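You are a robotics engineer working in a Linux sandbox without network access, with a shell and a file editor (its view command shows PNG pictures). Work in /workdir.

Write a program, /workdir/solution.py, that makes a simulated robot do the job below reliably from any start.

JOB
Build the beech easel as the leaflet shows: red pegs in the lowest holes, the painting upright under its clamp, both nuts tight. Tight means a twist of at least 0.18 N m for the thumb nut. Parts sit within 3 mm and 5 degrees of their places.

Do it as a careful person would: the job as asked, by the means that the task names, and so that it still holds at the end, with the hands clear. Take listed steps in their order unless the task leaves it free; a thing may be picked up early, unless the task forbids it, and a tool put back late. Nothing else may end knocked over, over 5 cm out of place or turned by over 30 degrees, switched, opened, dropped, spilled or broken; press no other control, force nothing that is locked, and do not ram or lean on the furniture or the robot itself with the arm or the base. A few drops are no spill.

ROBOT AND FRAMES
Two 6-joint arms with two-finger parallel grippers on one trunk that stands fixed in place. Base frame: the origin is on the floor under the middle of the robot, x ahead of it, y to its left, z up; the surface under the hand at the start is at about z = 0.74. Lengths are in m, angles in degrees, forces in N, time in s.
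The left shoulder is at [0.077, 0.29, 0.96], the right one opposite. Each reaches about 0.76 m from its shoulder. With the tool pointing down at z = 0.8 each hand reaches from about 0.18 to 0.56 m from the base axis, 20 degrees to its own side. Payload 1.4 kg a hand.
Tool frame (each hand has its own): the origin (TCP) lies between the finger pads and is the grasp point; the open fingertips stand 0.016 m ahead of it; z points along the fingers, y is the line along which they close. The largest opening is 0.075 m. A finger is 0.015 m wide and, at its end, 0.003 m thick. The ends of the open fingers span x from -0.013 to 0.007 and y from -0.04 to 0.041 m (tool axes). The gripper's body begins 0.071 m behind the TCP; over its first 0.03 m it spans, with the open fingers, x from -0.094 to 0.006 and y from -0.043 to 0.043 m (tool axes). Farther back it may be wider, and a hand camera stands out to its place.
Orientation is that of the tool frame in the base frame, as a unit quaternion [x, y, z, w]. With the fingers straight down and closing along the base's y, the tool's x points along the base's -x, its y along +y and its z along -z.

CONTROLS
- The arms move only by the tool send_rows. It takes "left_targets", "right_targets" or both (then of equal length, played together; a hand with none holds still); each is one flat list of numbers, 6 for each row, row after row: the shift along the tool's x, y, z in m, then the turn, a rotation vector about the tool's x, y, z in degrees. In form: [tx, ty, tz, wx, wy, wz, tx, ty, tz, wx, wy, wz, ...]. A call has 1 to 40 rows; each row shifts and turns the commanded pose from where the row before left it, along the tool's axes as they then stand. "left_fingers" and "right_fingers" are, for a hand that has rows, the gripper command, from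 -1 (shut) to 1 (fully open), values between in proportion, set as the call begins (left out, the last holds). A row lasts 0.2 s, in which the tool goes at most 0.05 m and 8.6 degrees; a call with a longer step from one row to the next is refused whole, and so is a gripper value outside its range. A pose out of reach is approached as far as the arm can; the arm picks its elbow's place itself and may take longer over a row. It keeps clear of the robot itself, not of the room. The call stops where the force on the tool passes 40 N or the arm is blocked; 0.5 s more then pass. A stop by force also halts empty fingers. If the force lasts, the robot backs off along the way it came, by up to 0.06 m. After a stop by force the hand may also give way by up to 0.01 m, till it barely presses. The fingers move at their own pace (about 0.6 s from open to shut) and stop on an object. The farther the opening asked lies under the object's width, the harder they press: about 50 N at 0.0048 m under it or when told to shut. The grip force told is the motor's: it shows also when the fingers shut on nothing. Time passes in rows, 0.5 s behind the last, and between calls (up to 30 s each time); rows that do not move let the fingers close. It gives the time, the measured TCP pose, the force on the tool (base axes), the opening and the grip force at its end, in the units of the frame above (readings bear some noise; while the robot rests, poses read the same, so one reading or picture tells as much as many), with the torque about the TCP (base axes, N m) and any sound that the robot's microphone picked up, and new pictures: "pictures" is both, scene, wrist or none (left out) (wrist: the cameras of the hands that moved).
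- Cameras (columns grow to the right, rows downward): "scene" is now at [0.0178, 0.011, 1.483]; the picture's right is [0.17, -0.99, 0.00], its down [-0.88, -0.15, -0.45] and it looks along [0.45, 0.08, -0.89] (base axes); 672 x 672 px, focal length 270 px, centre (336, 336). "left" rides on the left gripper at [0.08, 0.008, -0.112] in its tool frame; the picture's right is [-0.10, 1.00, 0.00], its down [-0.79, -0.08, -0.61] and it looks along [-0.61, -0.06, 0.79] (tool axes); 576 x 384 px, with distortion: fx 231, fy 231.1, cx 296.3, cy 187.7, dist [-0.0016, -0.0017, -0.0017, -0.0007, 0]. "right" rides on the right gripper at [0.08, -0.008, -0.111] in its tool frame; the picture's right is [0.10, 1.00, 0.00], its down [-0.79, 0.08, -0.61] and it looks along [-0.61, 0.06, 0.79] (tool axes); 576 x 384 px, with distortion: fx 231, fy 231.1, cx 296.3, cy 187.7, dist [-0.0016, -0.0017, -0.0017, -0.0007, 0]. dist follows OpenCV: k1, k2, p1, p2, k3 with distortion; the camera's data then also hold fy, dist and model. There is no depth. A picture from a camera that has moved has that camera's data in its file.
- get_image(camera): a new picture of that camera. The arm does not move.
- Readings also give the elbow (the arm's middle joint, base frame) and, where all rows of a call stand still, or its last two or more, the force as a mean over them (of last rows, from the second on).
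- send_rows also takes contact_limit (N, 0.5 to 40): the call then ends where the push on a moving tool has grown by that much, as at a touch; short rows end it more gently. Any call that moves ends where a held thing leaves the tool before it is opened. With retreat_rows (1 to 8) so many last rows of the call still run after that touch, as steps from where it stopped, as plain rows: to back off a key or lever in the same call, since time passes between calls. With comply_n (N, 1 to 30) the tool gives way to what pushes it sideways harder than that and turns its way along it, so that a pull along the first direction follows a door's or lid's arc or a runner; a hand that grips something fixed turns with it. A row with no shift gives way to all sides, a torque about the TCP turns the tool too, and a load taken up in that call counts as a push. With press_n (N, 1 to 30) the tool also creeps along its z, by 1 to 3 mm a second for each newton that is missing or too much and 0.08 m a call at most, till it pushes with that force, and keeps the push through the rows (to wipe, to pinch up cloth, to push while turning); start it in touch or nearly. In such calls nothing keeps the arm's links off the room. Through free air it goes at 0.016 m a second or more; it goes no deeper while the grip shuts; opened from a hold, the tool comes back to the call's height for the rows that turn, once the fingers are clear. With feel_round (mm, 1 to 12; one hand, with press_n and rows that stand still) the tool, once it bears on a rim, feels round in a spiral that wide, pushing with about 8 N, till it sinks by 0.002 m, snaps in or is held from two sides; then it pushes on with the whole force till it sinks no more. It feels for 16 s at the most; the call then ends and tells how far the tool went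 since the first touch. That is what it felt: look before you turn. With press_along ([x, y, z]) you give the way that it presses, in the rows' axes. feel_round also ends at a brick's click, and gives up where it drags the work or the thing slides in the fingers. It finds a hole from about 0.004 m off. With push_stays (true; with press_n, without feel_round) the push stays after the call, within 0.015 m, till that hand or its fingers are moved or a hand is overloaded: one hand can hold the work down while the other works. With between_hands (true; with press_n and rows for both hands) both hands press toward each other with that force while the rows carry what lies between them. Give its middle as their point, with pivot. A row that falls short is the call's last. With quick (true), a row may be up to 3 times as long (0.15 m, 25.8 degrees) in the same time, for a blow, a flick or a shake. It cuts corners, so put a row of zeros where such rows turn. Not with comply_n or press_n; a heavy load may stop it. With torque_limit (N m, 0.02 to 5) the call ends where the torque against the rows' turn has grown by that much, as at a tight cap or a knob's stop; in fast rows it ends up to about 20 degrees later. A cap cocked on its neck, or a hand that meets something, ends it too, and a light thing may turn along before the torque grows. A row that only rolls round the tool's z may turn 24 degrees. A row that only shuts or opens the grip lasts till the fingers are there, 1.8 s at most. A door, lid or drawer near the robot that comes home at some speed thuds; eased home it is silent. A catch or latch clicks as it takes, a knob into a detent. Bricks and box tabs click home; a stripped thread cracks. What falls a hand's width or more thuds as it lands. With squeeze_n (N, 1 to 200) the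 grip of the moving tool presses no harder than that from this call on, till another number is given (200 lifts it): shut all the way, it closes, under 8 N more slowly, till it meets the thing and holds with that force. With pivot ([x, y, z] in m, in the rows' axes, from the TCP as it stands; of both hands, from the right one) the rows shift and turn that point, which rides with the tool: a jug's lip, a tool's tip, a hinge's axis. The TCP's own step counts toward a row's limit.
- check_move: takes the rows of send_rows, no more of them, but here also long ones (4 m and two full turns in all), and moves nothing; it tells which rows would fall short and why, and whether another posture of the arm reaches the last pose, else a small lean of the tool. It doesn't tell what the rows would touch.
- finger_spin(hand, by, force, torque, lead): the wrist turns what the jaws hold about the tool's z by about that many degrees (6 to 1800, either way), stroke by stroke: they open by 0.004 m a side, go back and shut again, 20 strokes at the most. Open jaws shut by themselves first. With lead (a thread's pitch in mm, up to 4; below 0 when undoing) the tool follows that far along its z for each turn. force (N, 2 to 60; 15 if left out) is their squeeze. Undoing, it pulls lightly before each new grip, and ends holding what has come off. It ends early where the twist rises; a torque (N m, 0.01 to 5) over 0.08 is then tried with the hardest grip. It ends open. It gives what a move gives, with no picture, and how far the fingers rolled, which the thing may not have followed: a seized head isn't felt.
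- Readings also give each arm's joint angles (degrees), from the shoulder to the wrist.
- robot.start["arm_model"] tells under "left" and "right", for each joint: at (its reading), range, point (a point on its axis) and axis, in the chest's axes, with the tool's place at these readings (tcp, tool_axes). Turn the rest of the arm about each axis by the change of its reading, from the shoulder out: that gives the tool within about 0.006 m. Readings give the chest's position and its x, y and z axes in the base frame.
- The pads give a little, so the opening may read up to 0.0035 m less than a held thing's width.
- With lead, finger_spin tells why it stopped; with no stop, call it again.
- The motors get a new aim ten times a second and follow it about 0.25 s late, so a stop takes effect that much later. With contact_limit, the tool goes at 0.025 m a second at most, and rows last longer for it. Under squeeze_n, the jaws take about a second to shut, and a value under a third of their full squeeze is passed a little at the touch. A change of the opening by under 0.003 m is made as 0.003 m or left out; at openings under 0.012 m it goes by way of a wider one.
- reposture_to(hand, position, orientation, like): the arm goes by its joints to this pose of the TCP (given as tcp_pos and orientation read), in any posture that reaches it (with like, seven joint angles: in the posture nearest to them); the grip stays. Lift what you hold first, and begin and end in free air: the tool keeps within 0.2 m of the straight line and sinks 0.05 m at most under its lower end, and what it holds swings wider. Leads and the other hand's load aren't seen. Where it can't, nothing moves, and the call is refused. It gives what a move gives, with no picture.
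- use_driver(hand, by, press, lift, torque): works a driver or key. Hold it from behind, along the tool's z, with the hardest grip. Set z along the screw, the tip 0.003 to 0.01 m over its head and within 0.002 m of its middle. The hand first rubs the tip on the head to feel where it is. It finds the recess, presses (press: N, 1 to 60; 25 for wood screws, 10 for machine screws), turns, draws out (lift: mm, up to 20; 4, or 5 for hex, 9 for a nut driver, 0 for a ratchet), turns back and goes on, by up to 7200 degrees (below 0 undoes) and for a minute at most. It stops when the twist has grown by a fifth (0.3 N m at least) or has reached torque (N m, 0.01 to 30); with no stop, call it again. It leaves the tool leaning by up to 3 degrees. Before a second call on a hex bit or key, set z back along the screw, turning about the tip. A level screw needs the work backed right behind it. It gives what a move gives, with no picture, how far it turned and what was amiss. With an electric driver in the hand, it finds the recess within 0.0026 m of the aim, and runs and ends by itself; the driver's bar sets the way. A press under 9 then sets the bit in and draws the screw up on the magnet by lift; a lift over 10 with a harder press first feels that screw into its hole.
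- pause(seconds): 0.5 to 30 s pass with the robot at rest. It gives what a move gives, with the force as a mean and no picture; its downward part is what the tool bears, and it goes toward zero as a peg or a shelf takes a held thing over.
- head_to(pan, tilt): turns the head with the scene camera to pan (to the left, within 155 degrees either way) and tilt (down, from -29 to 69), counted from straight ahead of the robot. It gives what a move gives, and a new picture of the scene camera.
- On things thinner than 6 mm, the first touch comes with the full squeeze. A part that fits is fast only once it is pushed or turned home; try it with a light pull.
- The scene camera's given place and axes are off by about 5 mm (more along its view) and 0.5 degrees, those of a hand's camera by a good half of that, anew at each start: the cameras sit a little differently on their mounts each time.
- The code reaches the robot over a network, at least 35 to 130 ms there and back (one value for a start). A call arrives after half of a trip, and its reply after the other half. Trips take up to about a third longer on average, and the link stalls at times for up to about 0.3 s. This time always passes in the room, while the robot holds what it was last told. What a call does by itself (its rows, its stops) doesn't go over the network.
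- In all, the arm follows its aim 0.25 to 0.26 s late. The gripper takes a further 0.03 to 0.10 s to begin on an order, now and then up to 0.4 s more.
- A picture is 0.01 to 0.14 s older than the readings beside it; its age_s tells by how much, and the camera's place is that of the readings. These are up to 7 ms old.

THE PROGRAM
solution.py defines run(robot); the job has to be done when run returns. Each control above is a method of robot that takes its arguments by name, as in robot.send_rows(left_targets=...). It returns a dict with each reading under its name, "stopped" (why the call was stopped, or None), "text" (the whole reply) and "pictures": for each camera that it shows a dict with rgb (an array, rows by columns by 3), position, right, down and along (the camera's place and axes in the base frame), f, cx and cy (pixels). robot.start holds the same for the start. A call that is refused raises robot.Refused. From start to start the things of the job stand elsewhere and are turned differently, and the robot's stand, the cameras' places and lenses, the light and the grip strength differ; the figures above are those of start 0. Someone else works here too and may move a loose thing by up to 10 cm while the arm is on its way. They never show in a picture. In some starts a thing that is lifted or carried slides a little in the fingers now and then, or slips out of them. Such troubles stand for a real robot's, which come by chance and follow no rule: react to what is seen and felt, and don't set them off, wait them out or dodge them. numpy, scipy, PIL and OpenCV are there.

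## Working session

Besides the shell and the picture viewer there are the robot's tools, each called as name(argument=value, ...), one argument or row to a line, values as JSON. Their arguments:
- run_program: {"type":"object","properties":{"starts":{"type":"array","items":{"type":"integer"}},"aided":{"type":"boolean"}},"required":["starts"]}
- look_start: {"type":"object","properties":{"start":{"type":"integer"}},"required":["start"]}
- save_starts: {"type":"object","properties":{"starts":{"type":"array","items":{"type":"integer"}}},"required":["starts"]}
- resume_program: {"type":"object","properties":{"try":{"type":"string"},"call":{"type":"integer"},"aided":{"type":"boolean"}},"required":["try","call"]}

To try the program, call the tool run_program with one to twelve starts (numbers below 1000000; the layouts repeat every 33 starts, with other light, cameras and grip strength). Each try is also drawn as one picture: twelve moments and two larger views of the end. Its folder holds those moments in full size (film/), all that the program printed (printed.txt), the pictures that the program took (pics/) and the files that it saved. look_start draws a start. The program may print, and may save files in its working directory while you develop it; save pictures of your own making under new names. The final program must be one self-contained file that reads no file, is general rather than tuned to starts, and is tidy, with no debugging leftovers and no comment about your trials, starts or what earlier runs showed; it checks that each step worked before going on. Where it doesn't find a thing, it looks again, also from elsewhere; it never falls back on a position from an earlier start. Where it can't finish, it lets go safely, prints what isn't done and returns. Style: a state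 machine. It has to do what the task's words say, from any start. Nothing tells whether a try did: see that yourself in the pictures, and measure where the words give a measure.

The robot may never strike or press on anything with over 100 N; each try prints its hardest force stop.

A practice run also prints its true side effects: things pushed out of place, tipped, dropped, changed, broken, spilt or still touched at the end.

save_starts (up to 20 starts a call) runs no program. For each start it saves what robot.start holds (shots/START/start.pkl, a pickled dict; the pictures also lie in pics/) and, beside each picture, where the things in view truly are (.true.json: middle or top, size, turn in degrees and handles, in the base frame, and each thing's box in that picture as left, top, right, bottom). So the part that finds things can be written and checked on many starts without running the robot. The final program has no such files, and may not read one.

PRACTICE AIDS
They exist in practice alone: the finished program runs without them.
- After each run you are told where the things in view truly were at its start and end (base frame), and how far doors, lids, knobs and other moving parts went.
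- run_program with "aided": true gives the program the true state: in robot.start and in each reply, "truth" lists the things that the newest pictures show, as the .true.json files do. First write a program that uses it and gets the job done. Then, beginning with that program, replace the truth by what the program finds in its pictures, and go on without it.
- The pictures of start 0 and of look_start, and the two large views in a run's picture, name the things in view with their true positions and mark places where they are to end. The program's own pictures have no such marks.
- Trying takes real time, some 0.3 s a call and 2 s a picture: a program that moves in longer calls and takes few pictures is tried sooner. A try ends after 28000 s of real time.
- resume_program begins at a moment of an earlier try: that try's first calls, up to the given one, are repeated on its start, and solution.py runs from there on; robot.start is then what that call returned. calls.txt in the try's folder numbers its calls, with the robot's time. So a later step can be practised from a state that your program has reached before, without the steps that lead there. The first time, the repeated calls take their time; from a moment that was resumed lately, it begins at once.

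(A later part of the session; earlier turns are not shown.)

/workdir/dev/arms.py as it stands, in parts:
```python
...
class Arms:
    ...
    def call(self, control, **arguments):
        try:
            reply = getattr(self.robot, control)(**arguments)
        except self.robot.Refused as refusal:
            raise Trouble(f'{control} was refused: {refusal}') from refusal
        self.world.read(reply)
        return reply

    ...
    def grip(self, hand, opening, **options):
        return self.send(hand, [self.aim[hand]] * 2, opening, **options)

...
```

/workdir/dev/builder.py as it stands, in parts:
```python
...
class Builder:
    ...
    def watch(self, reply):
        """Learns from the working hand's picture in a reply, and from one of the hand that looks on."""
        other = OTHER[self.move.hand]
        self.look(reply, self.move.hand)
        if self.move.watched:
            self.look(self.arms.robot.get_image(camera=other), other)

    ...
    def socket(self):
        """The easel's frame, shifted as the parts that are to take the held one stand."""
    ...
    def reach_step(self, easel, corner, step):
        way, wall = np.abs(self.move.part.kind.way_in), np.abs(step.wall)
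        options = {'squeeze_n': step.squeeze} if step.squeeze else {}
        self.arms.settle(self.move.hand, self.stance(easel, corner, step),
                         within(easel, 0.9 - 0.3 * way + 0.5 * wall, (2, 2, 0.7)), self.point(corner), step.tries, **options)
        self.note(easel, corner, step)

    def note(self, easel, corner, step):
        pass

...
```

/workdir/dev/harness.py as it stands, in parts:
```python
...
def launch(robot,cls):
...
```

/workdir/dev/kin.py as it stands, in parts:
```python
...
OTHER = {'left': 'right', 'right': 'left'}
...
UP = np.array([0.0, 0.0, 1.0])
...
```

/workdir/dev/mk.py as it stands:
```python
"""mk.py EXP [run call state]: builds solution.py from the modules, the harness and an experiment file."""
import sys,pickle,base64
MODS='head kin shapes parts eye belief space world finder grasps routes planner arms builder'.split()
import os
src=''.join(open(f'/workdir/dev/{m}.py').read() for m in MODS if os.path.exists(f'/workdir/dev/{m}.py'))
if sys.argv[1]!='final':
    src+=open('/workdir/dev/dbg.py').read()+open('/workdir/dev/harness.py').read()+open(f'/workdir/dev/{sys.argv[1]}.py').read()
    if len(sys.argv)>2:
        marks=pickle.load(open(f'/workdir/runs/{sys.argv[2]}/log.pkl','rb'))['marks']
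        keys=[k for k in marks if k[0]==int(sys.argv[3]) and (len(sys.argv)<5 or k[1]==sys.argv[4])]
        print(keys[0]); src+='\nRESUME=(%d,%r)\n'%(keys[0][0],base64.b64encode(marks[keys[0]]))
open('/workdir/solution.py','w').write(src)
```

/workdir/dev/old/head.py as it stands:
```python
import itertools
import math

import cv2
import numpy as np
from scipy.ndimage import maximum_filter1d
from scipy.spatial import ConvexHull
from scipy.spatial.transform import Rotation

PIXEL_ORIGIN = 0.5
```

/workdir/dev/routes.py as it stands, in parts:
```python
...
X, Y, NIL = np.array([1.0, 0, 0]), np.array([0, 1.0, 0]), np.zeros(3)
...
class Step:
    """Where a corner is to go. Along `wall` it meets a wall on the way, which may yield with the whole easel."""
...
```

View /tmp/a.png

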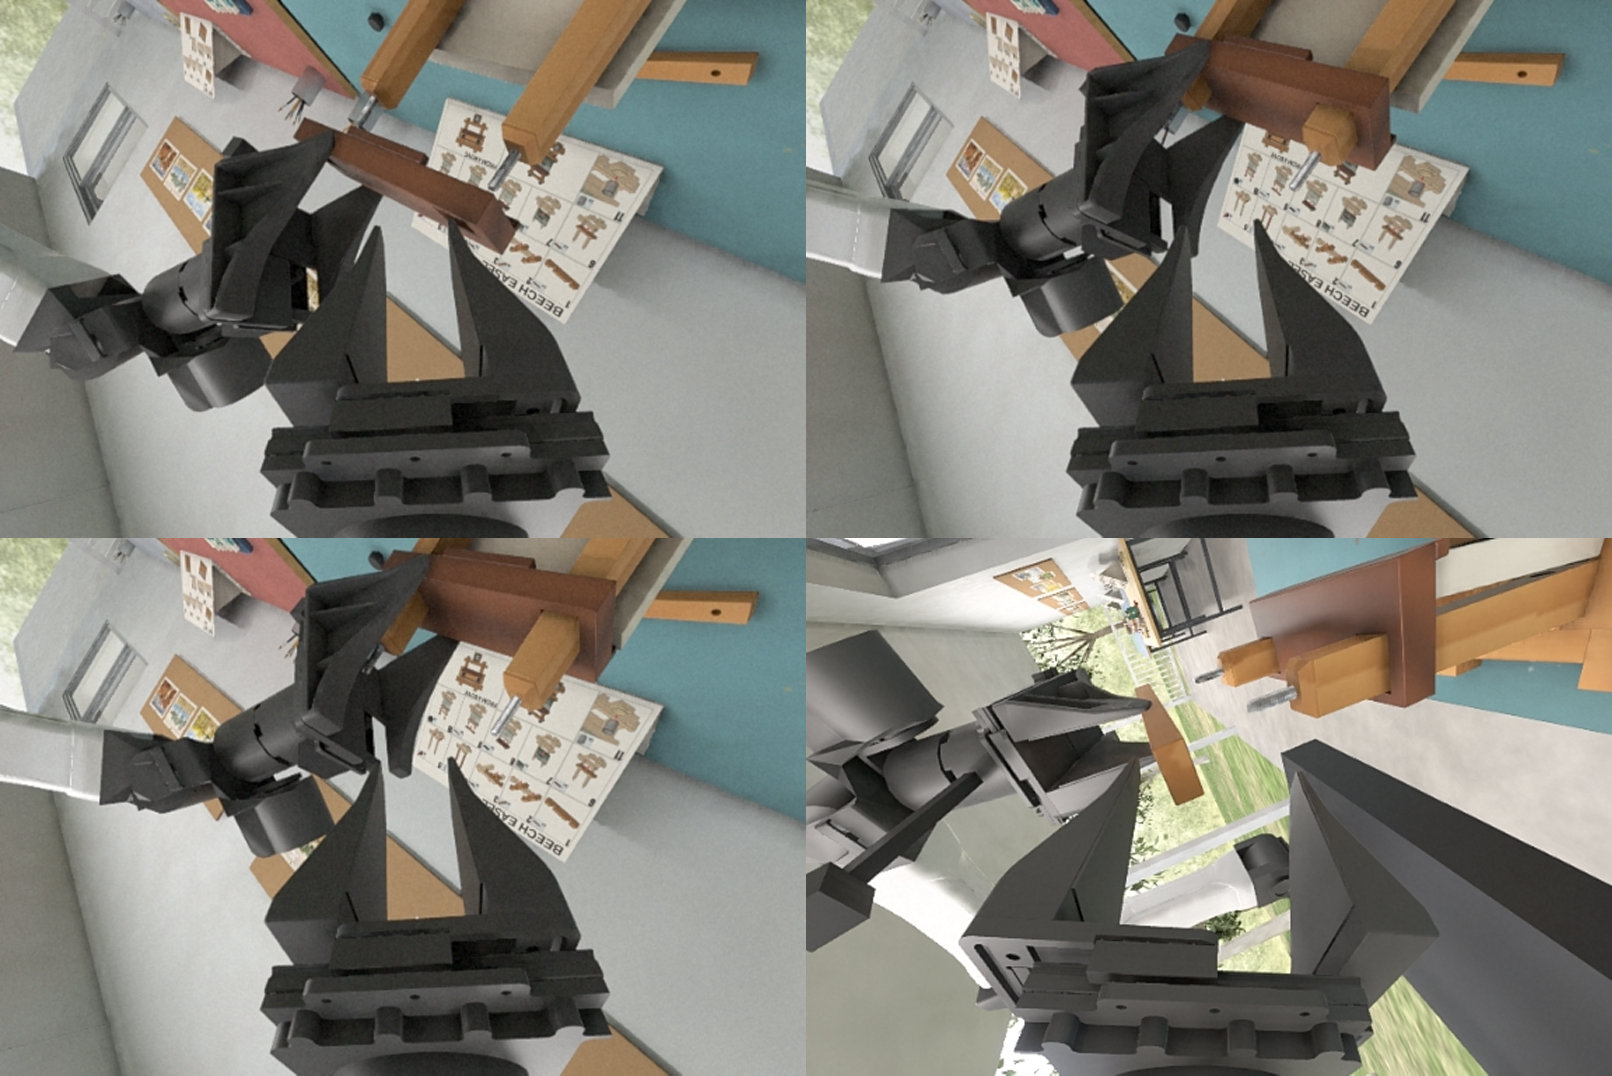

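```bash
cd /workdir; cat > dev/e8.py <<'E'
class E(Dev):
    def tell(self,r,what):
        T=r.get('truth') or []; h=self.move.hand
        print(what,'#%d %.0fs'%(self.arms.robot.n,r['time_s']),'tcp',r[h+'_tcp_pos'],'q',r[h+'_joint angles'][-1],'open',r[h+'_opening'],'F',r[h+'_wrist_force'],r[h+'_wrist_torque'])
        print('     ',[(t['name'][-4:],t['centre'],t['yaw'],t.get('tilt')) for t in T if t['name'] in('easel sill','head rail') or t['name']=='thumb nut' and t['centre'][2]>0.8])
    def insert(self):
        hand=self.move.hand; easel=self.socket(); c=NIL
        self.reach_step(easel,c,Step(12*UP,tries=4))
        r=self.arms.grip(hand,0.0,pictures='wrist'); self.watch(r); self.tell(r,'above'); self.note(self.socket(),c,None)
        for z in (7,4):
            self.reach_step(self.socket(),c,Step(z*UP,tries=1))
            r=self.arms.grip(hand,0.0,pictures='wrist'); self.watch(r); self.tell(r,'down'); self.note(self.socket(),c,None)
        for by in (90,360,720,720):
            r=self.arms.call('finger_spin',hand=hand,by=by,force=15,torque=0.25,lead=1.5); self.tell(r,'spin')
            r=self.arms.robot.get_image(camera=OTHER[hand]); print('     ',[(t['name'][-4:],t['centre'],t['yaw'],t.get('tilt')) for t in r['truth'] if t['name'] in('easel sill','head rail') or t['name']=='thumb nut' and t['centre'][2]>0.8])
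        return None
def run(robot): launch(robot,E)
E
python3 dev/mk.py e8 032_start0 536 insert
```

```text
(536, 'insert')
```

resume_program(
  try="032_start0",
  call=536,
  aided=true,
)

```text
start 0: the program ran to its end; ended at 1491 s after 18 calls; force stops 0; side effects: none; picture: runs/033_start0/film.png
truly, at the start (base frame, m): easel sill middle [0.465, -0.088, 0.754], turned 79.0 degrees; easel foot middle [0.364, 0.382, 0.754], turned -140.0 degrees; easel foot middle [0.373, -0.097, 0.754], turned -171.0 degrees; dipper rail middle [0.264, -0.058, 0.754], turned -69.0 degrees; dipper cup middle [0.3, -0.282, 0.757], turned -91.0 degrees; easel upright middle [0.495, 0.245, 0.752], turned -91.0 degrees; ledge peg middle [0.3, 0.157, 0.748], turned -100.0 degrees; easel upright middle [0.496, 0.285, 0.752], turned -90.0 degrees; ledge peg middle [0.343, 0.198, 0.748], turned -107.0 degrees; easel ledge middle [0.613, -0.152, 0.751], turned 174.0 degrees; small canvas painting middle [0.595, 0.383, 0.79], turned -51.0 degrees; canvas clamp middle [0.425, -0.281, 0.751], turned -1.0 degrees; head rail middle [0.471, 0.126, 0.746], turned 130.0 degrees; thumb nut middle [0.552, -0.073, 0.749], turned -55.0 degrees; thumb nut middle [0.545, -0.253, 0.749], turned -137.0 degrees
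truly, at the end (base frame, m): easel sill middle [0.357, 0.212, 0.754], turned 69.0 degrees; easel foot middle [0.386, 0.14, 0.754], turned 69.0 degrees; easel foot middle [0.427, 0.245, 0.754], turned 69.0 degrees; dipper rail middle [0.485, 0.162, 0.757], turned 69.0 degrees; dipper cup middle [0.3, -0.282, 0.757], turned -91.0 degrees; easel upright middle [0.413, 0.258, 0.869], turned -111.0 degrees; ledge peg middle [0.383, 0.14, 0.79], turned 63.0 degrees; easel upright middle [0.369, 0.142, 0.869], turned -111.0 degrees; easel ledge middle [0.499, 0.114, 0.769], turned 82.0 degrees; small canvas painting middle [0.402, 0.195, 0.797], turned 159.0 degrees; canvas clamp middle [0.427, -0.28, 0.751], turned -1.0 degrees; head rail middle [0.307, 0.037, 0.746], turned 87.0 degrees; thumb nut middle [0.825, -0.397, 0.749], turned 116.0 degrees; thumb nut middle [0.545, -0.253, 0.749], turned -137.0 degrees
.]
down #543 1448s tcp [0.3489, 0.1219, 1.005] q -43.5 open 0.0268 F [-0.1, 0.5, -1.1] [-0.03, -0.03, 0.03]
      [('sill', [0.357, 0.212, 0.754], 69.0, 0), ('rail', [0.307, 0.037, 0.746], 87.0, 180), (' nut', [0.35, 0.111, 0.996], 14.0, 0)]
   #543 r0 SEEN h=5.4  at 0.1 -0 5.4 / -0.4 0.1 0.1  F 0 0 -1
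   #544 r0 0 0 4 / 0 0 0  at 0.3 -0.1 5.1 / -1.5 -1.7 -0.1  F 0 1 -1
  look#545 upri:0.00 ledg:0.01 clam:0.02 head:0.01 nut:0.13 err [ 43.1 -49.   -0.4] sill [-45. -44.   1.]
  #546 taken
  eye2#546 sill:0.00 foot:0.03 dipp:0.05 upri:0.01 upri:0.30 ledg:0.02 pain:0.03 clam:0.04 head:0.03 nut:0.06 err [ 43.1 -49.   -0.5] sill [-45. -44.   1.]
down #546 1457s tcp [0.3484, 0.1214, 1.0048] q -43.1 open 0.0268 F [-0.5, 1.1, -1.2] [-0.02, -0.02, -0.01]
      [('sill', [0.357, 0.212, 0.754], 69.0, 0), ('rail', [0.307, 0.037, 0.746], 87.0, 180), (' nut', [0.35, 0.112, 0.996], 14.0, 2)]
   #546 r0 SEEN h=5.2  at 0.5 -0.1 5.2 / -1.5 -1.7 -0  F 1 1 -1
  #547 heard: thud | fingers rolled: 50.0 | strokes: 1 | stopped: the grip shut on nothing
spin #547 1484s tcp [0.3529, 0.1257, 1.0013] q -32.7 open 0.0 F [1.2, 0.1, 0.2] [-0.02, 0.01, 0.02]
      [('sill', [0.357, 0.212, 0.754], 69.0, 0), ('rail', [0.307, 0.037, 0.746], 87.0, 180)]
  #548 taken
      [('sill', [0.357, 0.212, 0.754], 69.0, 0), ('rail', [0.307, 0.037, 0.746], 87.0, 180)]
  #549 fingers rolled: 0.0 | strokes: 0 | stopped: the jaws are shut, and hold nothing
spin #549 1487s tcp [0.3528, 0.1258, 1.0012] q -32.7 open 0.0 F [0.9, -0.2, 0.8] [0.04, 0.06, -0.03]
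      [('sill', [0.357, 0.212, 0.754], 69.0, 0), ('rail', [0.307, 0.037, 0.746], 87.0, 180)]
  #550 taken
      [('sill', [0.357, 0.212, 0.754], 69.0, 0), ('rail', [0.307, 0.037, 0.746], 87.0, 180)]
  #551 fingers rolled: 0.0 | strokes: 0 | stopped: the jaws are shut, and hold nothing
spin #551 1489s tcp [0.3528, 0.1258, 1.0011] q -32.7 open 0.0 F [0.3, -1.4, 0.8] [-0.02, 0.0, -0.02]
      [('sill', [0.357, 0.212, 0.754], 69.0, 0), ('rail', [0.307, 0.037, 0.746], 87.0, 180)]
  #552 taken
      [('sill', [0.357, 0.212, 0.754], 69.0, 0), ('rail', [0.307, 0.037, 0.746], 87.0, 180)]
  #553 fingers rolled: 0.0 | strokes: 0 | stopped: the jaws are shut, and hold nothing
spin #553 1491s tcp [0.3527, 0.1258, 1.001] q -32.7 open 0.0 F [0.0, 0.3, 0.5] [0.03, 0.0, 0.02]
      [('sill', [0.357, 0.212, 0.754], 69.0, 0), ('rail', [0.307, 0.037, 0.746], 87.0, 180)]
  #554 taken
      [('sill', [0.357, 0.212, 0.754], 69.0, 0), ('rail', [0.307, 0.037, 0.746], 87.0, 180)]
```

```bash
cd /workdir; ls; ls dev; wc -l dev/*.py; cat dev/mk.py
```

```text
dev
lay.py
pics
runs
shots
solution.py
start0
truth_tab.py
arms.py
belief.py
builder.py
crop.py
dbg.py
dims.json
e1.py
e2.py
e3.py
e4.py
e5.py
e6.py
e7.py
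e8.py
eye.py
finder.py
grasps.py
harness.py
head.py
kin.py
lay.py
lib.py
mk.py
old
parts.py
planner.py
routes.py
shapes.py
show.sh
space.py
t_col.py
t_find.py
t_fit.py
t_fit2.py
t_k.py
t_lag.py
t_lag2.py
t_lag3.py
t_lag4.py
t_plan.py
t_site.py
t_transit.py
t_x.py
tables.pkl
view.py
world.py
   159 dev/arms.py
   190 dev/belief.py
   360 dev/builder.py
    14 dev/crop.py
    22 dev/dbg.py
     4 dev/e1.py
    20 dev/e2.py
    71 dev/e3.py
    69 dev/e4.py
    93 dev/e5.py
    18 dev/e6.py
    17 dev/e7.py
    17 dev/e8.py
   149 dev/eye.py
   263 dev/finder.py
   111 dev/grasps.py
   118 dev/harness.py
    12 dev/head.py
   155 dev/kin.py
    32 dev/lay.py
     6 dev/lib.py
    12 dev/mk.py
   161 dev/parts.py
   281 dev/planner.py
    92 dev/routes.py
   135 dev/shapes.py
   190 dev/space.py
    33 dev/t_col.py
    46 dev/t_find.py
    27 dev/t_fit.py
     8 dev/t_fit2.py
    19 dev/t_k.py
    23 dev/t_lag.py
    13 dev/t_lag2.py
    10 dev/t_lag3.py
    17 dev/t_lag4.py
    37 dev/t_plan.py
    16 dev/t_site.py
    16 dev/t_transit.py
     7 dev/t_x.py
    22 dev/view.py
   120 dev/world.py
  3185 total
"""mk.py EXP [run call state]: builds solution.py from the modules, the harness and an experiment file."""
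import sys,pickle,base64
MODS='head kin shapes parts eye belief space world finder grasps routes planner arms builder'.split()
import os
src=''.join(open(f'/workdir/dev/{m}.py').read() for m in MODS if os.path.exists(f'/workdir/dev/{m}.py'))
if sys.argv[1]!='final':
    src+=open('/workdir/dev/dbg.py').read()+open('/workdir/dev/harness.py').read()+open(f'/workdir/dev/{sys.argv[1]}.py').read()
    if len(sys.argv)>2:
        marks=pickle.load(open(f'/workdir/runs/{sys.argv[2]}/log.pkl','rb'))['marks']
        keys=[k for k in marks if k[0]==int(sys.argv[3]) and (len(sys.argv)<5 or k[1]==sys.argv[4])]
        print(keys[0]); src+='\nRESUME=(%d,%r)\n'%(keys[0][0],base64.b64encode(marks[keys[0]]))
open('/workdir/solution.py','w').write(src)
```

```bash
cd /workdir/dev; cat head.py kin.py shapes.py parts.py
```

```text
"""Builds the beech easel from the loose parts on the table."""
import functools
import itertools
import math
from dataclasses import dataclass, field

import cv2
import numpy as np
from scipy.ndimage import maximum_filter1d
from scipy.spatial import ConvexHull
from scipy.spatial.transform import Rotation


# ---------------------------------------------------------------- poses and kinematics
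# Lengths are in metres and angles in degrees. A pose is a 4x4 matrix, or a stack of them.
# A twist is a shift (m) and a turn (rad).

HANDS = ('left', 'right')
SIDE = {'left': 1.0, 'right': -1.0}
OTHER = {'left': 'right', 'right': 'left'}
SHOULDER = {hand: np.array([0.06, 0.3 * side, 0.96]) for hand, side in SIDE.items()}
LIMITS = np.array([[-148, 173], [-88, 118], [24, 175], [-88, 88], [2, 178], [-118, 118]], float)
UPPER_ARM, FOREARM, FOREARM_BEND = 0.264, math.hypot(0.06, 0.245), math.atan2(0.06, 0.245)
TABLE_Z = 0.74
MM = 0.001
UP = np.array([0.0, 0.0, 1.0])
SAME = np.eye(4)
DOWN = np.diag([-1.0, 1.0, -1.0, 1.0])


def rotation(axis, angle):
    angle = np.radians(angle)
    T = np.zeros(np.shape(angle) + (4, 4))
    i, j = (axis + 1) % 3, (axis + 2) % 3
    T[..., axis, axis] = T[..., 3, 3] = 1
    T[..., i, i] = T[..., j, j] = np.cos(angle)
    T[..., j, i] = np.sin(angle)
    T[..., i, j] = -T[..., j, i]
    return T


def rx(angle):
    return rotation(0, angle)


def ry(angle):
    return rotation(1, angle)


def rz(angle):
    return rotation(2, angle)


def at(point, R=None):
    """The pose at a point, with the axes R if given."""
    T = np.zeros(np.shape(point)[:-1] + (4, 4)) + SAME
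    T[..., :3, 3] = point
    if R is not None:
        T[..., :3, :3] = R
    return T


def shift(x=0.0, y=0.0, z=0.0):
    return at(np.stack(np.broadcast_arrays(x, y, z), -1))


def inv(T):
    R = np.swapaxes(T[..., :3, :3], -1, -2)
    return at(-(R @ T[..., :3, 3:])[..., 0], R)


def apply(T, points):
    """Points (or one point) carried by a pose; a stack of poses gives a stack of results."""
    points = np.asarray(points, float)
    origin = T[..., :3, 3] if points.ndim == 1 else T[..., None, :3, 3]
    return points @ np.swapaxes(T[..., :3, :3], -1, -2) + origin


def twisted(step):
    return at(step[:3], cv2.Rodrigues(np.array(step[3:], float))[0])


def twist(A, B):
    """The step from pose A to pose B in A's axes."""
    D = inv(A) @ B
    return np.concatenate([D[..., :3, 3], Rotation.from_matrix(D[..., :3, :3]).as_rotvec()], -1)


def gap(A, B):
    """Distance and angle between two poses."""
    cos = ((A[..., :3, :3] * B[..., :3, :3]).sum((-1, -2)) - 1) / 2
    return norm(A[..., :3, 3] - B[..., :3, 3]), np.degrees(np.arccos(np.clip(cos, -1, 1)))


def line(A, B, stride, swing=6.0):
    """Evenly spaced poses on the straight way from A to B, without A."""
    n = max(1, math.ceil(max(np.divide(gap(A, B), [stride, swing]))))
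    step = twist(A, B)
    return np.array([A @ twisted(step * i / n) for i in range(1, n + 1)])


def about(point, T):
    """The motion T done about a point rather than about the origin."""
    return at(point) @ T @ at(np.negative(point))


def norm(v):
    return np.sqrt((v * v).sum(-1))


def unit(v):
    return v / (norm(v)[..., None] + 1e-12)


def heading(v):
    return np.degrees(np.arctan2(v[..., 1], v[..., 0]))


def link_frames(hand, q):
    """Frames behind the shoulder, the elbow and the three wrist joints, and the tool's."""
    s = SIDE[hand]
    T = at(SHOULDER[hand]) @ rz(-s * q[..., 0])
    frames = []
    for offset, joint in (((0.02, 0, 0), ry(q[..., 1])), ((0, 0, 0.264), ry(q[..., 2])),
                          ((-0.06, 0, 0.245), ry(q[..., 3])), ((0, 0, 0.074), rx(-s * q[..., 4])),
                          ((0, 0, 0), ry(q[..., 5])), ((0.044, -0.1663 * s, 0), rx(90 * s))):
        joint[..., :3, 3] = offset
        T = T @ joint
        frames.append(T)
    return frames


def fk(hand, q):
    return link_frames(hand, q)[-1]


def ik(hand, T):
    """Joint angles for a tool pose; not a number where it is too far away."""
    s = SIDE[hand]
    wrist = T[..., :3, 3] - 0.044 * T[..., :3, 0] - 0.1663 * T[..., :3, 2] - SHOULDER[hand]
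    azimuth = heading(wrist)
    M = rz(-azimuth) @ T @ rx(-90 * s)
    pitch = np.arctan2(-s * M[..., 0, 1], -s * M[..., 2, 1]) % (2 * math.pi)
    r, z = norm(wrist[..., :2]) - 0.02 - 0.074 * np.sin(pitch), wrist[..., 2] - 0.074 * np.cos(pitch)
    cos = (r * r + z * z - UPPER_ARM ** 2 - FOREARM ** 2) / (2 * UPPER_ARM * FOREARM)
    bend = np.arccos(np.where(np.abs(cos) <= 1, cos, np.nan))
    shoulder = np.arctan2(r, z) - np.arctan2(FOREARM * np.sin(bend), UPPER_ARM + FOREARM * np.cos(bend))
    elbow = bend + FOREARM_BEND
    return np.degrees(np.stack([-s * np.radians(azimuth), shoulder, elbow, pitch - shoulder - elbow,
                                np.arccos(np.clip(M[..., 1, 1], -1, 1)),
                                np.arctan2(-s * M[..., 1, 0], s * M[..., 1, 2])], -1))


def joint_twists(hand, q):
    """What one radian of each joint does to the tool, as twists about the base's origin (6x6)."""
    s = SIDE[hand]
    F = link_frames(hand, q)
    axes = np.array([-s * UP, F[0][:3, 1], F[0][:3, 1], F[0][:3, 1], -s * F[2][:3, 0], F[4][:3, 1]])
    points = np.array([SHOULDER[hand]] + [F[i][:3, 3] for i in (0, 1, 2, 3, 3)])
    return np.vstack([np.cross(points, axes).T, axes.T])


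def joint_margin(q):
    """How far the joints are from their stops, from a stretched elbow and from a folded wrist."""
    low, high = LIMITS[:, 0] + [60, 0, 6, 0, 12, 0], LIMITS[:, 1] - [60, 0, 0, 0, 12, 0]
    return np.nan_to_num(np.minimum(q - low, high - q).min(-1), nan=-99.0)


# ---------------------------------------------------------------- shapes
# Surfaces: how red against blue they are (log ratio) and how bright (log), or None where that varies.

SURFACES = {'unknown': (None, None), 'table': (-0.45, -0.2), 'beech': (0.95, 0.1), 'walnut': (0.65, -0.5),
            'red': (1.3, -0.5), 'black': (0.0, -1.2), 'hole': (0.95, -1.1), 'brass': (1.1, None),
            'steel': (0.0, None), 'canvas': (0.1, 0.45), 'meadow': (None, None), 'trees': (None, None),
            'sky': (None, None)}
SURFACE_ID = {name: i for i, name in enumerate(SURFACES)}
WARMTH, BRIGHTNESS = np.array([[np.nan if v is None else v for v in s] for s in SURFACES.values()]).T


class Shape:
    """A rigid thing, given in mm: convex solids to cast rays at, and the edges that a picture shows."""

    def __init__(self, surface):
        self.surface = surface
        self.solids, self.lines, self.circles, self.rods, self.corners = [], [], [], [], []

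    def solid(self, points, surface=None):
        points = np.array(points, float) * MM
        hull = ConvexHull(points)
        planes = np.array(list({tuple(np.round(e, 5) + 0.0): e for e in hull.equations}.values()))
        self.solids.append((planes, SURFACE_ID[surface or self.surface]))
        self.corners.append(points[hull.vertices])
        return points, hull

    def hull(self, points, surface=None):
        points, hull = self.solid(points, surface)
        pairs = {tuple(sorted(set(face) & set(hull.simplices[j])))
                 for i, face in enumerate(hull.simplices) for j in hull.neighbors[i]
                 if hull.equations[i, :3] @ hull.equations[j, :3] < 0.995}
        self.lines += [(points[a], points[b]) for a, b in sorted(pairs)]
        return self

    def block(self, boxes, cuts=(), surface=None):
        """The union of boxes less the cuts, each as (x0, x1, y0, y1, z0, z1)."""
        every = np.array(list(boxes) + list(cuts), float).reshape(-1, 3, 2)
        grid = [np.unique(every[:, k]) for k in range(3)]
        full = np.zeros([len(g) + 1 for g in grid], bool)
        for i, box in enumerate(every):
            full[tuple(slice(*(np.searchsorted(grid[k], box[k]) + 1)) for k in range(3))] = i < len(boxes)
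        for k in range(3):
            cells = np.moveaxis(full, k, 0).astype(int)
            around = cells[:, 1:, 1:] + cells[:, 1:, :-1] + cells[:, :-1, 1:] + cells[:, :-1, :-1]
            change = np.diff(around % 2, axis=0)
            u, v = [g for n, g in enumerate(grid) if n != k]
            for i, j in zip(*np.nonzero(change.any(0))):
                for ends in np.nonzero(change[:, i, j])[0].reshape(-1, 2):
                    self.lines.append(tuple(np.insert([u[i], v[j]], k, grid[k][e]) * MM for e in ends))
        while full.any():
            lo = np.argwhere(full)[0]
            hi = lo + 1
            for k in (2, 1, 0):
                while full[tuple(slice(a, b + (n == k)) for n, (a, b) in enumerate(zip(lo, hi)))].all():
                    hi[k] += 1
            full[tuple(slice(a, b) for a, b in zip(lo, hi))] = False
            self.solid(list(itertools.product(*[(g[a - 1], g[b - 1]) for g, a, b in zip(grid, lo, hi)])), surface)
        return self

    def rod(self, a, b, radius, surface=None, rims=(0, 1)):
        a, b = np.array(a, float), np.array(b, float)
        axis = unit(b - a)
        u = np.roll(np.abs(axis), 1)
        v = np.cross(axis, u)
        ring = [radius * (u * math.cos(t) + v * math.sin(t)) for t in np.arange(20) * math.pi / 10]
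        self.solid([end + r for end in (a, b) for r in ring], surface)
        self.circles += [((a, b)[k] * MM, u * radius * MM, v * radius * MM) for k in rims]
        if np.linalg.norm(b - a) > 1:
            self.rods.append((a * MM, b * MM, radius * MM))
        return self

    def disc(self, centre, normal, radius, surface='hole'):
        return self.rod(centre, np.add(centre, np.multiply(normal, 0.05)), radius, surface, rims=(1,))

    def edge(self, points):
        self.lines += list(zip(np.array(points[:-1]) * MM, np.array(points[1:]) * MM))
        return self

    def done(self):
        corners = np.vstack(self.corners)
        self.lo, self.hi = corners.min(0), corners.max(0)
        self.middle, self.radius = (self.lo + self.hi) / 2, np.linalg.norm(self.hi - self.lo) / 2
        self.planes = np.vstack([p for p, _ in self.solids])
        self.first_plane = np.cumsum([0] + [len(p) for p, _ in self.solids[:-1]])
        self.solid_surface = np.array([s for _, s in self.solids])
        return self

    def outline(self, eye, spacing):
        """Points along the edges and along the rods' sides as seen from eye, with tangent and edge number."""
        lines = list(self.lines)
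        for a, b, radius in self.rods:
            axis = unit(b - a)
            toward = eye - a - axis * ((eye - a) @ axis)
            cos = radius / (np.linalg.norm(toward) + 1e-9)
            if cos < 0.9:
                for s in (-1, 1):
                    r = radius * (unit(toward) * cos + s * np.cross(axis, unit(toward)) * math.sqrt(1 - cos * cos))
                    lines.append((a + r, b + r))
        points, tangents, edges = [], [], []
        for k, (a, b) in enumerate(lines):
            n = max(1, int(np.linalg.norm(b - a) / spacing))
            points.append(a + (b - a) * ((np.arange(n) + 1.0) / (n + 1))[:, None])
            tangents.append(np.tile(unit(b - a), (n, 1)))
            edges.append(np.full(n, k))
        for k, (centre, u, v) in enumerate(self.circles):
            n = max(8, int(9 * np.linalg.norm(u) / spacing))
            t = (np.arange(n) * 2 * math.pi / n)[:, None]
            points.append(centre + u * np.cos(t) + v * np.sin(t))
            tangents.append(unit(v * np.cos(t) - u * np.sin(t)))
            edges.append(len(lines) + 4 * k + np.arange(n) * 4 // n)
        return np.vstack(points), np.vstack(tangents), np.concatenate(edges)

    def cast(self, eye, rays):
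        """Where unit rays from eye first meet the shape: distance, normal, surface."""
        slope = rays @ self.planes[:, :3].T
        height = self.planes[:, :3] @ eye + self.planes[:, 3]
        t = -height / np.where(np.abs(slope) < 1e-9, 1e-9, slope)
        entering = np.where(slope < -1e-9, t, -np.inf)
        enter = np.maximum.reduceat(entering, self.first_plane, axis=1)
        leave = np.minimum.reduceat(np.where(slope < -1e-9, np.inf, t), self.first_plane, axis=1)
        enter[(enter > leave) | (enter < 0)] = np.inf
        nearest = enter.argmin(1)
        distance = enter[np.arange(len(rays)), nearest]
        plane = (entering == distance[:, None]).argmax(1)
        return distance, self.planes[plane, :3], self.solid_surface[nearest]


def rectangle(x, y, z):
    return [(i * x, j * y, z) for i in (-1, 1) for j in (-1, 1)]


def corners(box):
    return list(itertools.product(box[0:2], box[2:4], box[4:6]))


# ---------------------------------------------------------------- the easel's parts (mm)
# The easel's frame is its sill's: x to the right, y to the back, z up from the table.

SPAN = 56.0
POSTS_Y = -36.3
HOVER = 0.007


def pair(half_x, *rest):
    """A box at each of the easel's two sides."""
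    return [(x - half_x, x + half_x, *rest) for x in (-SPAN, SPAN)]


def place(x, y, z):
    return shift(x * MM, y * MM, z * MM)


@dataclass(eq=False)
class Kind:
    """A kind of part: its looks, its bulk, where it may be gripped, and where it belongs."""
    name: str
    shape: Shape
    bulk: list
    grips: list
    seats: list
    entry: float
    spins: np.ndarray = None
    rest: np.ndarray = None
    way_in: tuple = (0, 0, -1)
    squeeze: float = 60.0
    round: bool = False
    spot: tuple = (0, 0, 0)
    view: tuple = (0, 0, 0)
    mouths: tuple = ((0, 0, 0),)
    taker: str = None
    play: tuple = (0.4, 0.4, 0.5, 0.5, 0.5)

    def __post_init__(self):
        self.shape.done()
        self.bulk = np.array(self.bulk, float).reshape(-1, 3, 2) * MM
        self.spins = SAME[None] if self.spins is None else self.spins
        self.rest = SAME if self.rest is None else self.rest
        self.entry *= MM
        self.way_in, self.view = np.array(self.way_in, float), np.array(self.view)
        self.play = np.r_[np.array([*self.play[:2], 0.15]) * MM, np.radians(self.play[2:])]
        self.spot, self.mouths = np.array(self.spot) * MM, np.array(self.mouths) * MM
        self.mouth = self.mouths.mean(0)


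def make_kinds():
    half_turn, any_turn = rz(np.array([0, 180])), rz(np.arange(0, 360, 15))
    sill = Shape('beech').block([(-100, 100, -14, 14, 0, 28)], pair(12.6, -14, 14, 13.9, 28))
    foot = Shape('beech').block([(-12, 12, -83, 83, 0, 28)], [
        (-12, 12, -69.85, -52.65, 15.8, 28), (-12, 12, 38.7, 67.9, 0, 14.3), (-6.3, 6.3, 7.55, 26.45, 5, 28)])
    rail = Shape('beech').block([(-85, 85, -8, 8, 0, 28), (-26, 26, -54, -8, 0, 11.8)], pair(12.6, -8, 8, 0, 12.3))
    rail.rod((0, -31, 11.8), (0, -31, 20), 20, 'brass').disc((0, -31, 20), UP, 17.7, 'unknown')
    upright = Shape('beech').block([(-6, 6, -9, 9, -21, 0)])
    upright.hull(rectangle(9, 12, 0) + rectangle(9, 12, 196.2) + rectangle(5, 7.7, 200.3))
    upright.rod((0, 0, 200), (0, 0, 222), 2, 'steel', rims=(1,))
    for z, s in itertools.product((22, 44, 66), (-1, 1)):
        upright.disc((0, 12 * s, z), (0, s, 0), 4.1)
    peg = Shape('red').hull([(8.66 * math.cos(t), y, 8.66 * math.sin(t))
                             for t in (np.arange(8) + 0.5) * math.pi / 4 for y in (-16, 0)])
    peg.rod((0, 0, 0), (0, 22, 0), 3.7, rims=(1,))
    ledge_bulk = [(-90, 90, -38, 18, 0, 16), (-90, 90, -38, -32.3, 16, 23)]
    ledge = Shape('beech').block(ledge_bulk, pair(9.8, -12.6, 12.6, 0, 16))
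    painting = Shape('canvas').block([(-70, 70, -8, 8, 0, 100)])
    for band, low, high in (('meadow', 0.2, 26), ('trees', 26, 68), ('sky', 68, 99.8)):
        painting.solid(corners((-69.8, 69.8, -8.05, -7.9, low, high)), band)
    clamp = Shape('walnut').block([(-74, 74, -38, 18, 6.3, 22), (-74, 74, -38, -32.5, 0, 6.3),
                                   (-30, 30, 0, 18, 0, 6.3)], pair(9.8, -12.6, 12.6, 6.3, 22))
    head = Shape('beech').block([(-80, 80, -12, 12, 0, 12)])
    for x in (-SPAN, SPAN):
        head.disc((x, 0, 12), UP, 3.55).disc((x, 0, 0), -UP, 3.55)
    nut = Shape('black').rod((0, 0, 6.4), (0, 0, 19), 13.7).rod((0, 0, 0), (0, 0, 6.4), 7.1, rims=(0,))
    cup = Shape('steel').rod((0, 0, 0), (0, 0, 34), 16)

    posts = [(-SPAN, 0, 0), (SPAN, 0, 0)]

    def both(y, z):
        return [place(x, y, z) for x in (-SPAN, SPAN)]

    return [
        Kind('sill', sill, [(-100, 100, -14, 14, 0, 28)],
             [(-43, 43, -14, 14, 0, 28), (69, 100, -14, 14, 0, 28), (-100, -69, -14, 14, 0, 28)], [SAME], 0, half_turn),
        Kind('foot', foot, [(-12, 12, -83, 83, 0, 28)],
             [(-12, 12, -83, 38, 0, 28), (-12, 12, 68, 83, 0, 28)], both(-53.3, 0), 28, spot=(0, 18, 0), view=(0, 1, 0),
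             mouths=[(0, 53.3, 0)], play=(0.3, 0.3, 0.1, 0.2, 1.3)),
        Kind('dipper rail', rail, [(-85, 85, -8, 8, 0, 28), (-26, 26, -54, -8, 0, 12), (-11, 11, -51, -11, 12, 20),
                                   (-19, 19, -44, -18, 12, 20)],
             [(x - 8, x + 8, -8, 8, 12, 28) for x in (-30, -25, 25, 30)] + [(x - 8, x + 8, -8, 8, 0, 28) for x in (-79, 79)],
             [place(0, -114.55, 3.5)], 24.5, mouths=posts, taker='foot', play=(1.5, 0.5, 1.0, 0.1, 0.4)),
        Kind('upright', upright, [(-6, 6, -9, 9, -21, 0), (-9, 9, -12, 12, 0, 200), (-3, 3, -3, 3, 200, 222)],
             [(-9, 9, -12, 12, 4, 196)], both(POSTS_Y, 28), 21, half_turn, rx(-90),
             spot=(0, 0, 55), view=(0, 0, -1), mouths=[(0, 0, -21)], taker='foot', play=(0.6, 0.5, 0.3, 0.3, 1.2)),
        Kind('peg', peg, [(-8, 8, -16, 0, -8, 8), (-4, 4, 0, 22, -4, 4)],
             [(-8, 8, -16, -4, -8, 8), (-8, 8, -19, -7, -8, 8)],
             both(POSTS_Y - 12, 50), 22, ry(np.arange(0, 360, 45)), way_in=(0, 1, 0), spot=(0, -8, 0),
             view=(0, 1, 0), mouths=[(0, 22, 0)], taker='upright', play=(0.6, 0.8, 1.5, 3, 1.5)),
        Kind('ledge', ledge, ledge_bulk, [(-90, 90, -38, 18, 0, 16)], [place(0, POSTS_Y, 57.8)], 192.2, mouths=posts, taker='upright', play=(0.7, 0.5, 1.5, 0.3, 0.4)),
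        Kind('painting', painting, [(-70, 70, -8, 8, 0, 100)], [(-70, 70, -8, 8, 83, 100)],
             [place(0, POSTS_Y - 21.8, 73.8)], 7, squeeze=20, mouths=posts, taker='ledge', play=(1.5, 1.2, 1.0, 0.3, 0.8)),
        Kind('clamp', clamp, [(-74, 74, -38, 18, 0, 22)], [(-74, 74, -38, 18, 4, 22)],
             [place(0, POSTS_Y, 167.5)], 76.2, mouths=posts, taker='upright', play=(0.8, 0.8, 1.5, 0.5, 0.4)),
        Kind('head rail', head, [(-80, 80, -12, 12, 0, 12)], [(-80, 80, -12, 12, 0, 12)],
             [place(0, POSTS_Y, 228.2)], 21.8, half_turn, mouths=posts, taker='upright', play=(1.0, 1.0, 0.3, 0.2, 0.7)),
        Kind('nut', nut, [(-14, 14, -14, 14, 0, 19)], [(-14, 14, -7, 7, 3, 19)], both(POSTS_Y, 240.2), 9.8, any_turn,
             round=True, taker='upright', play=(0.8, 0.8, 0.5, 0.5, 0)),
        Kind('cup', cup, [(-16, 16, -16, 16, 0, 34)], [(-16, 16, -7, 7, 12, 34)], [place(0, -145.55, 15.3)], 8.2,
             any_turn, squeeze=12, round=True, taker='dipper rail', play=(1.5, 1.2, 0.5, 0.5, 0))]


KINDS = {kind.name: kind for kind in make_kinds()}


def resting(kind, up):
    """The pose of a part that lies on the table with its middle over the origin and the given axis up."""
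    up = np.array(up, float)
    x = np.roll(np.abs(up), 1)
    T = at(np.zeros(3), np.array([x, np.cross(up, x), up]))
    box = apply(T, [kind.shape.lo, kind.shape.hi])
    return shift(*-box.mean(0)[:2], TABLE_Z - box[:, 2].min()) @ T


def upward_axis(T):
    k = int(np.abs(T[2, :3]).argmax())
    return tuple(np.eye(3)[k] * np.sign(T[2, k]) + 0.0)


# ---------------------------------------------------------------- the gripper (mm, in the tool's frame)

FINGER_Z = np.array([16, 8, 0, -10, -20, -38, -52, -66.0])
FINGER_BACK = np.array([-5, -11, -18, -28, -38, -60, -90, -92.0])
FINGER_OUTSIDE = np.array([2.2, 3.2, 4.5, 7.0, 10.2, 17.2, 21.5, 25.0])
FINGER_FRONT = 7.0
FULL_OPENING = 0.075


def finger_shape():
    """The finger on the side of +y, from its pad."""
    shape = Shape('black')
    rings = [[(x, y, z) for x in (FINGER_FRONT, back) for y in (0, outside)]
             for z, back, outside in zip(FINGER_Z, FINGER_BACK, FINGER_OUTSIDE)]
    for a, b in zip(rings, rings[1:]):
        shape.solid(a + b)
    return shape.edge([ring[1] for ring in rings[-2::-1]] + [ring[0] for ring in rings[:3]]).done()


def palm_shape():
    shape = Shape('black')
    shape.solid(corners((-94, 7, -45, 45, -84, -61)))
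    shape.solid(corners((-73, -15, -29, 29, -190, -84)))
    return shape.done()


FINGER, PALM = finger_shape(), palm_shape()
MIRROR = np.diag([1.0, -1.0, 1.0, 1.0])
TABLE = Shape('table').block([(100, 1100, -700, 700, -30, -0.1)]).done()

PLATE = Shape('black').block([(-80, 165, -410, 410, 820, 890)]).done()
```

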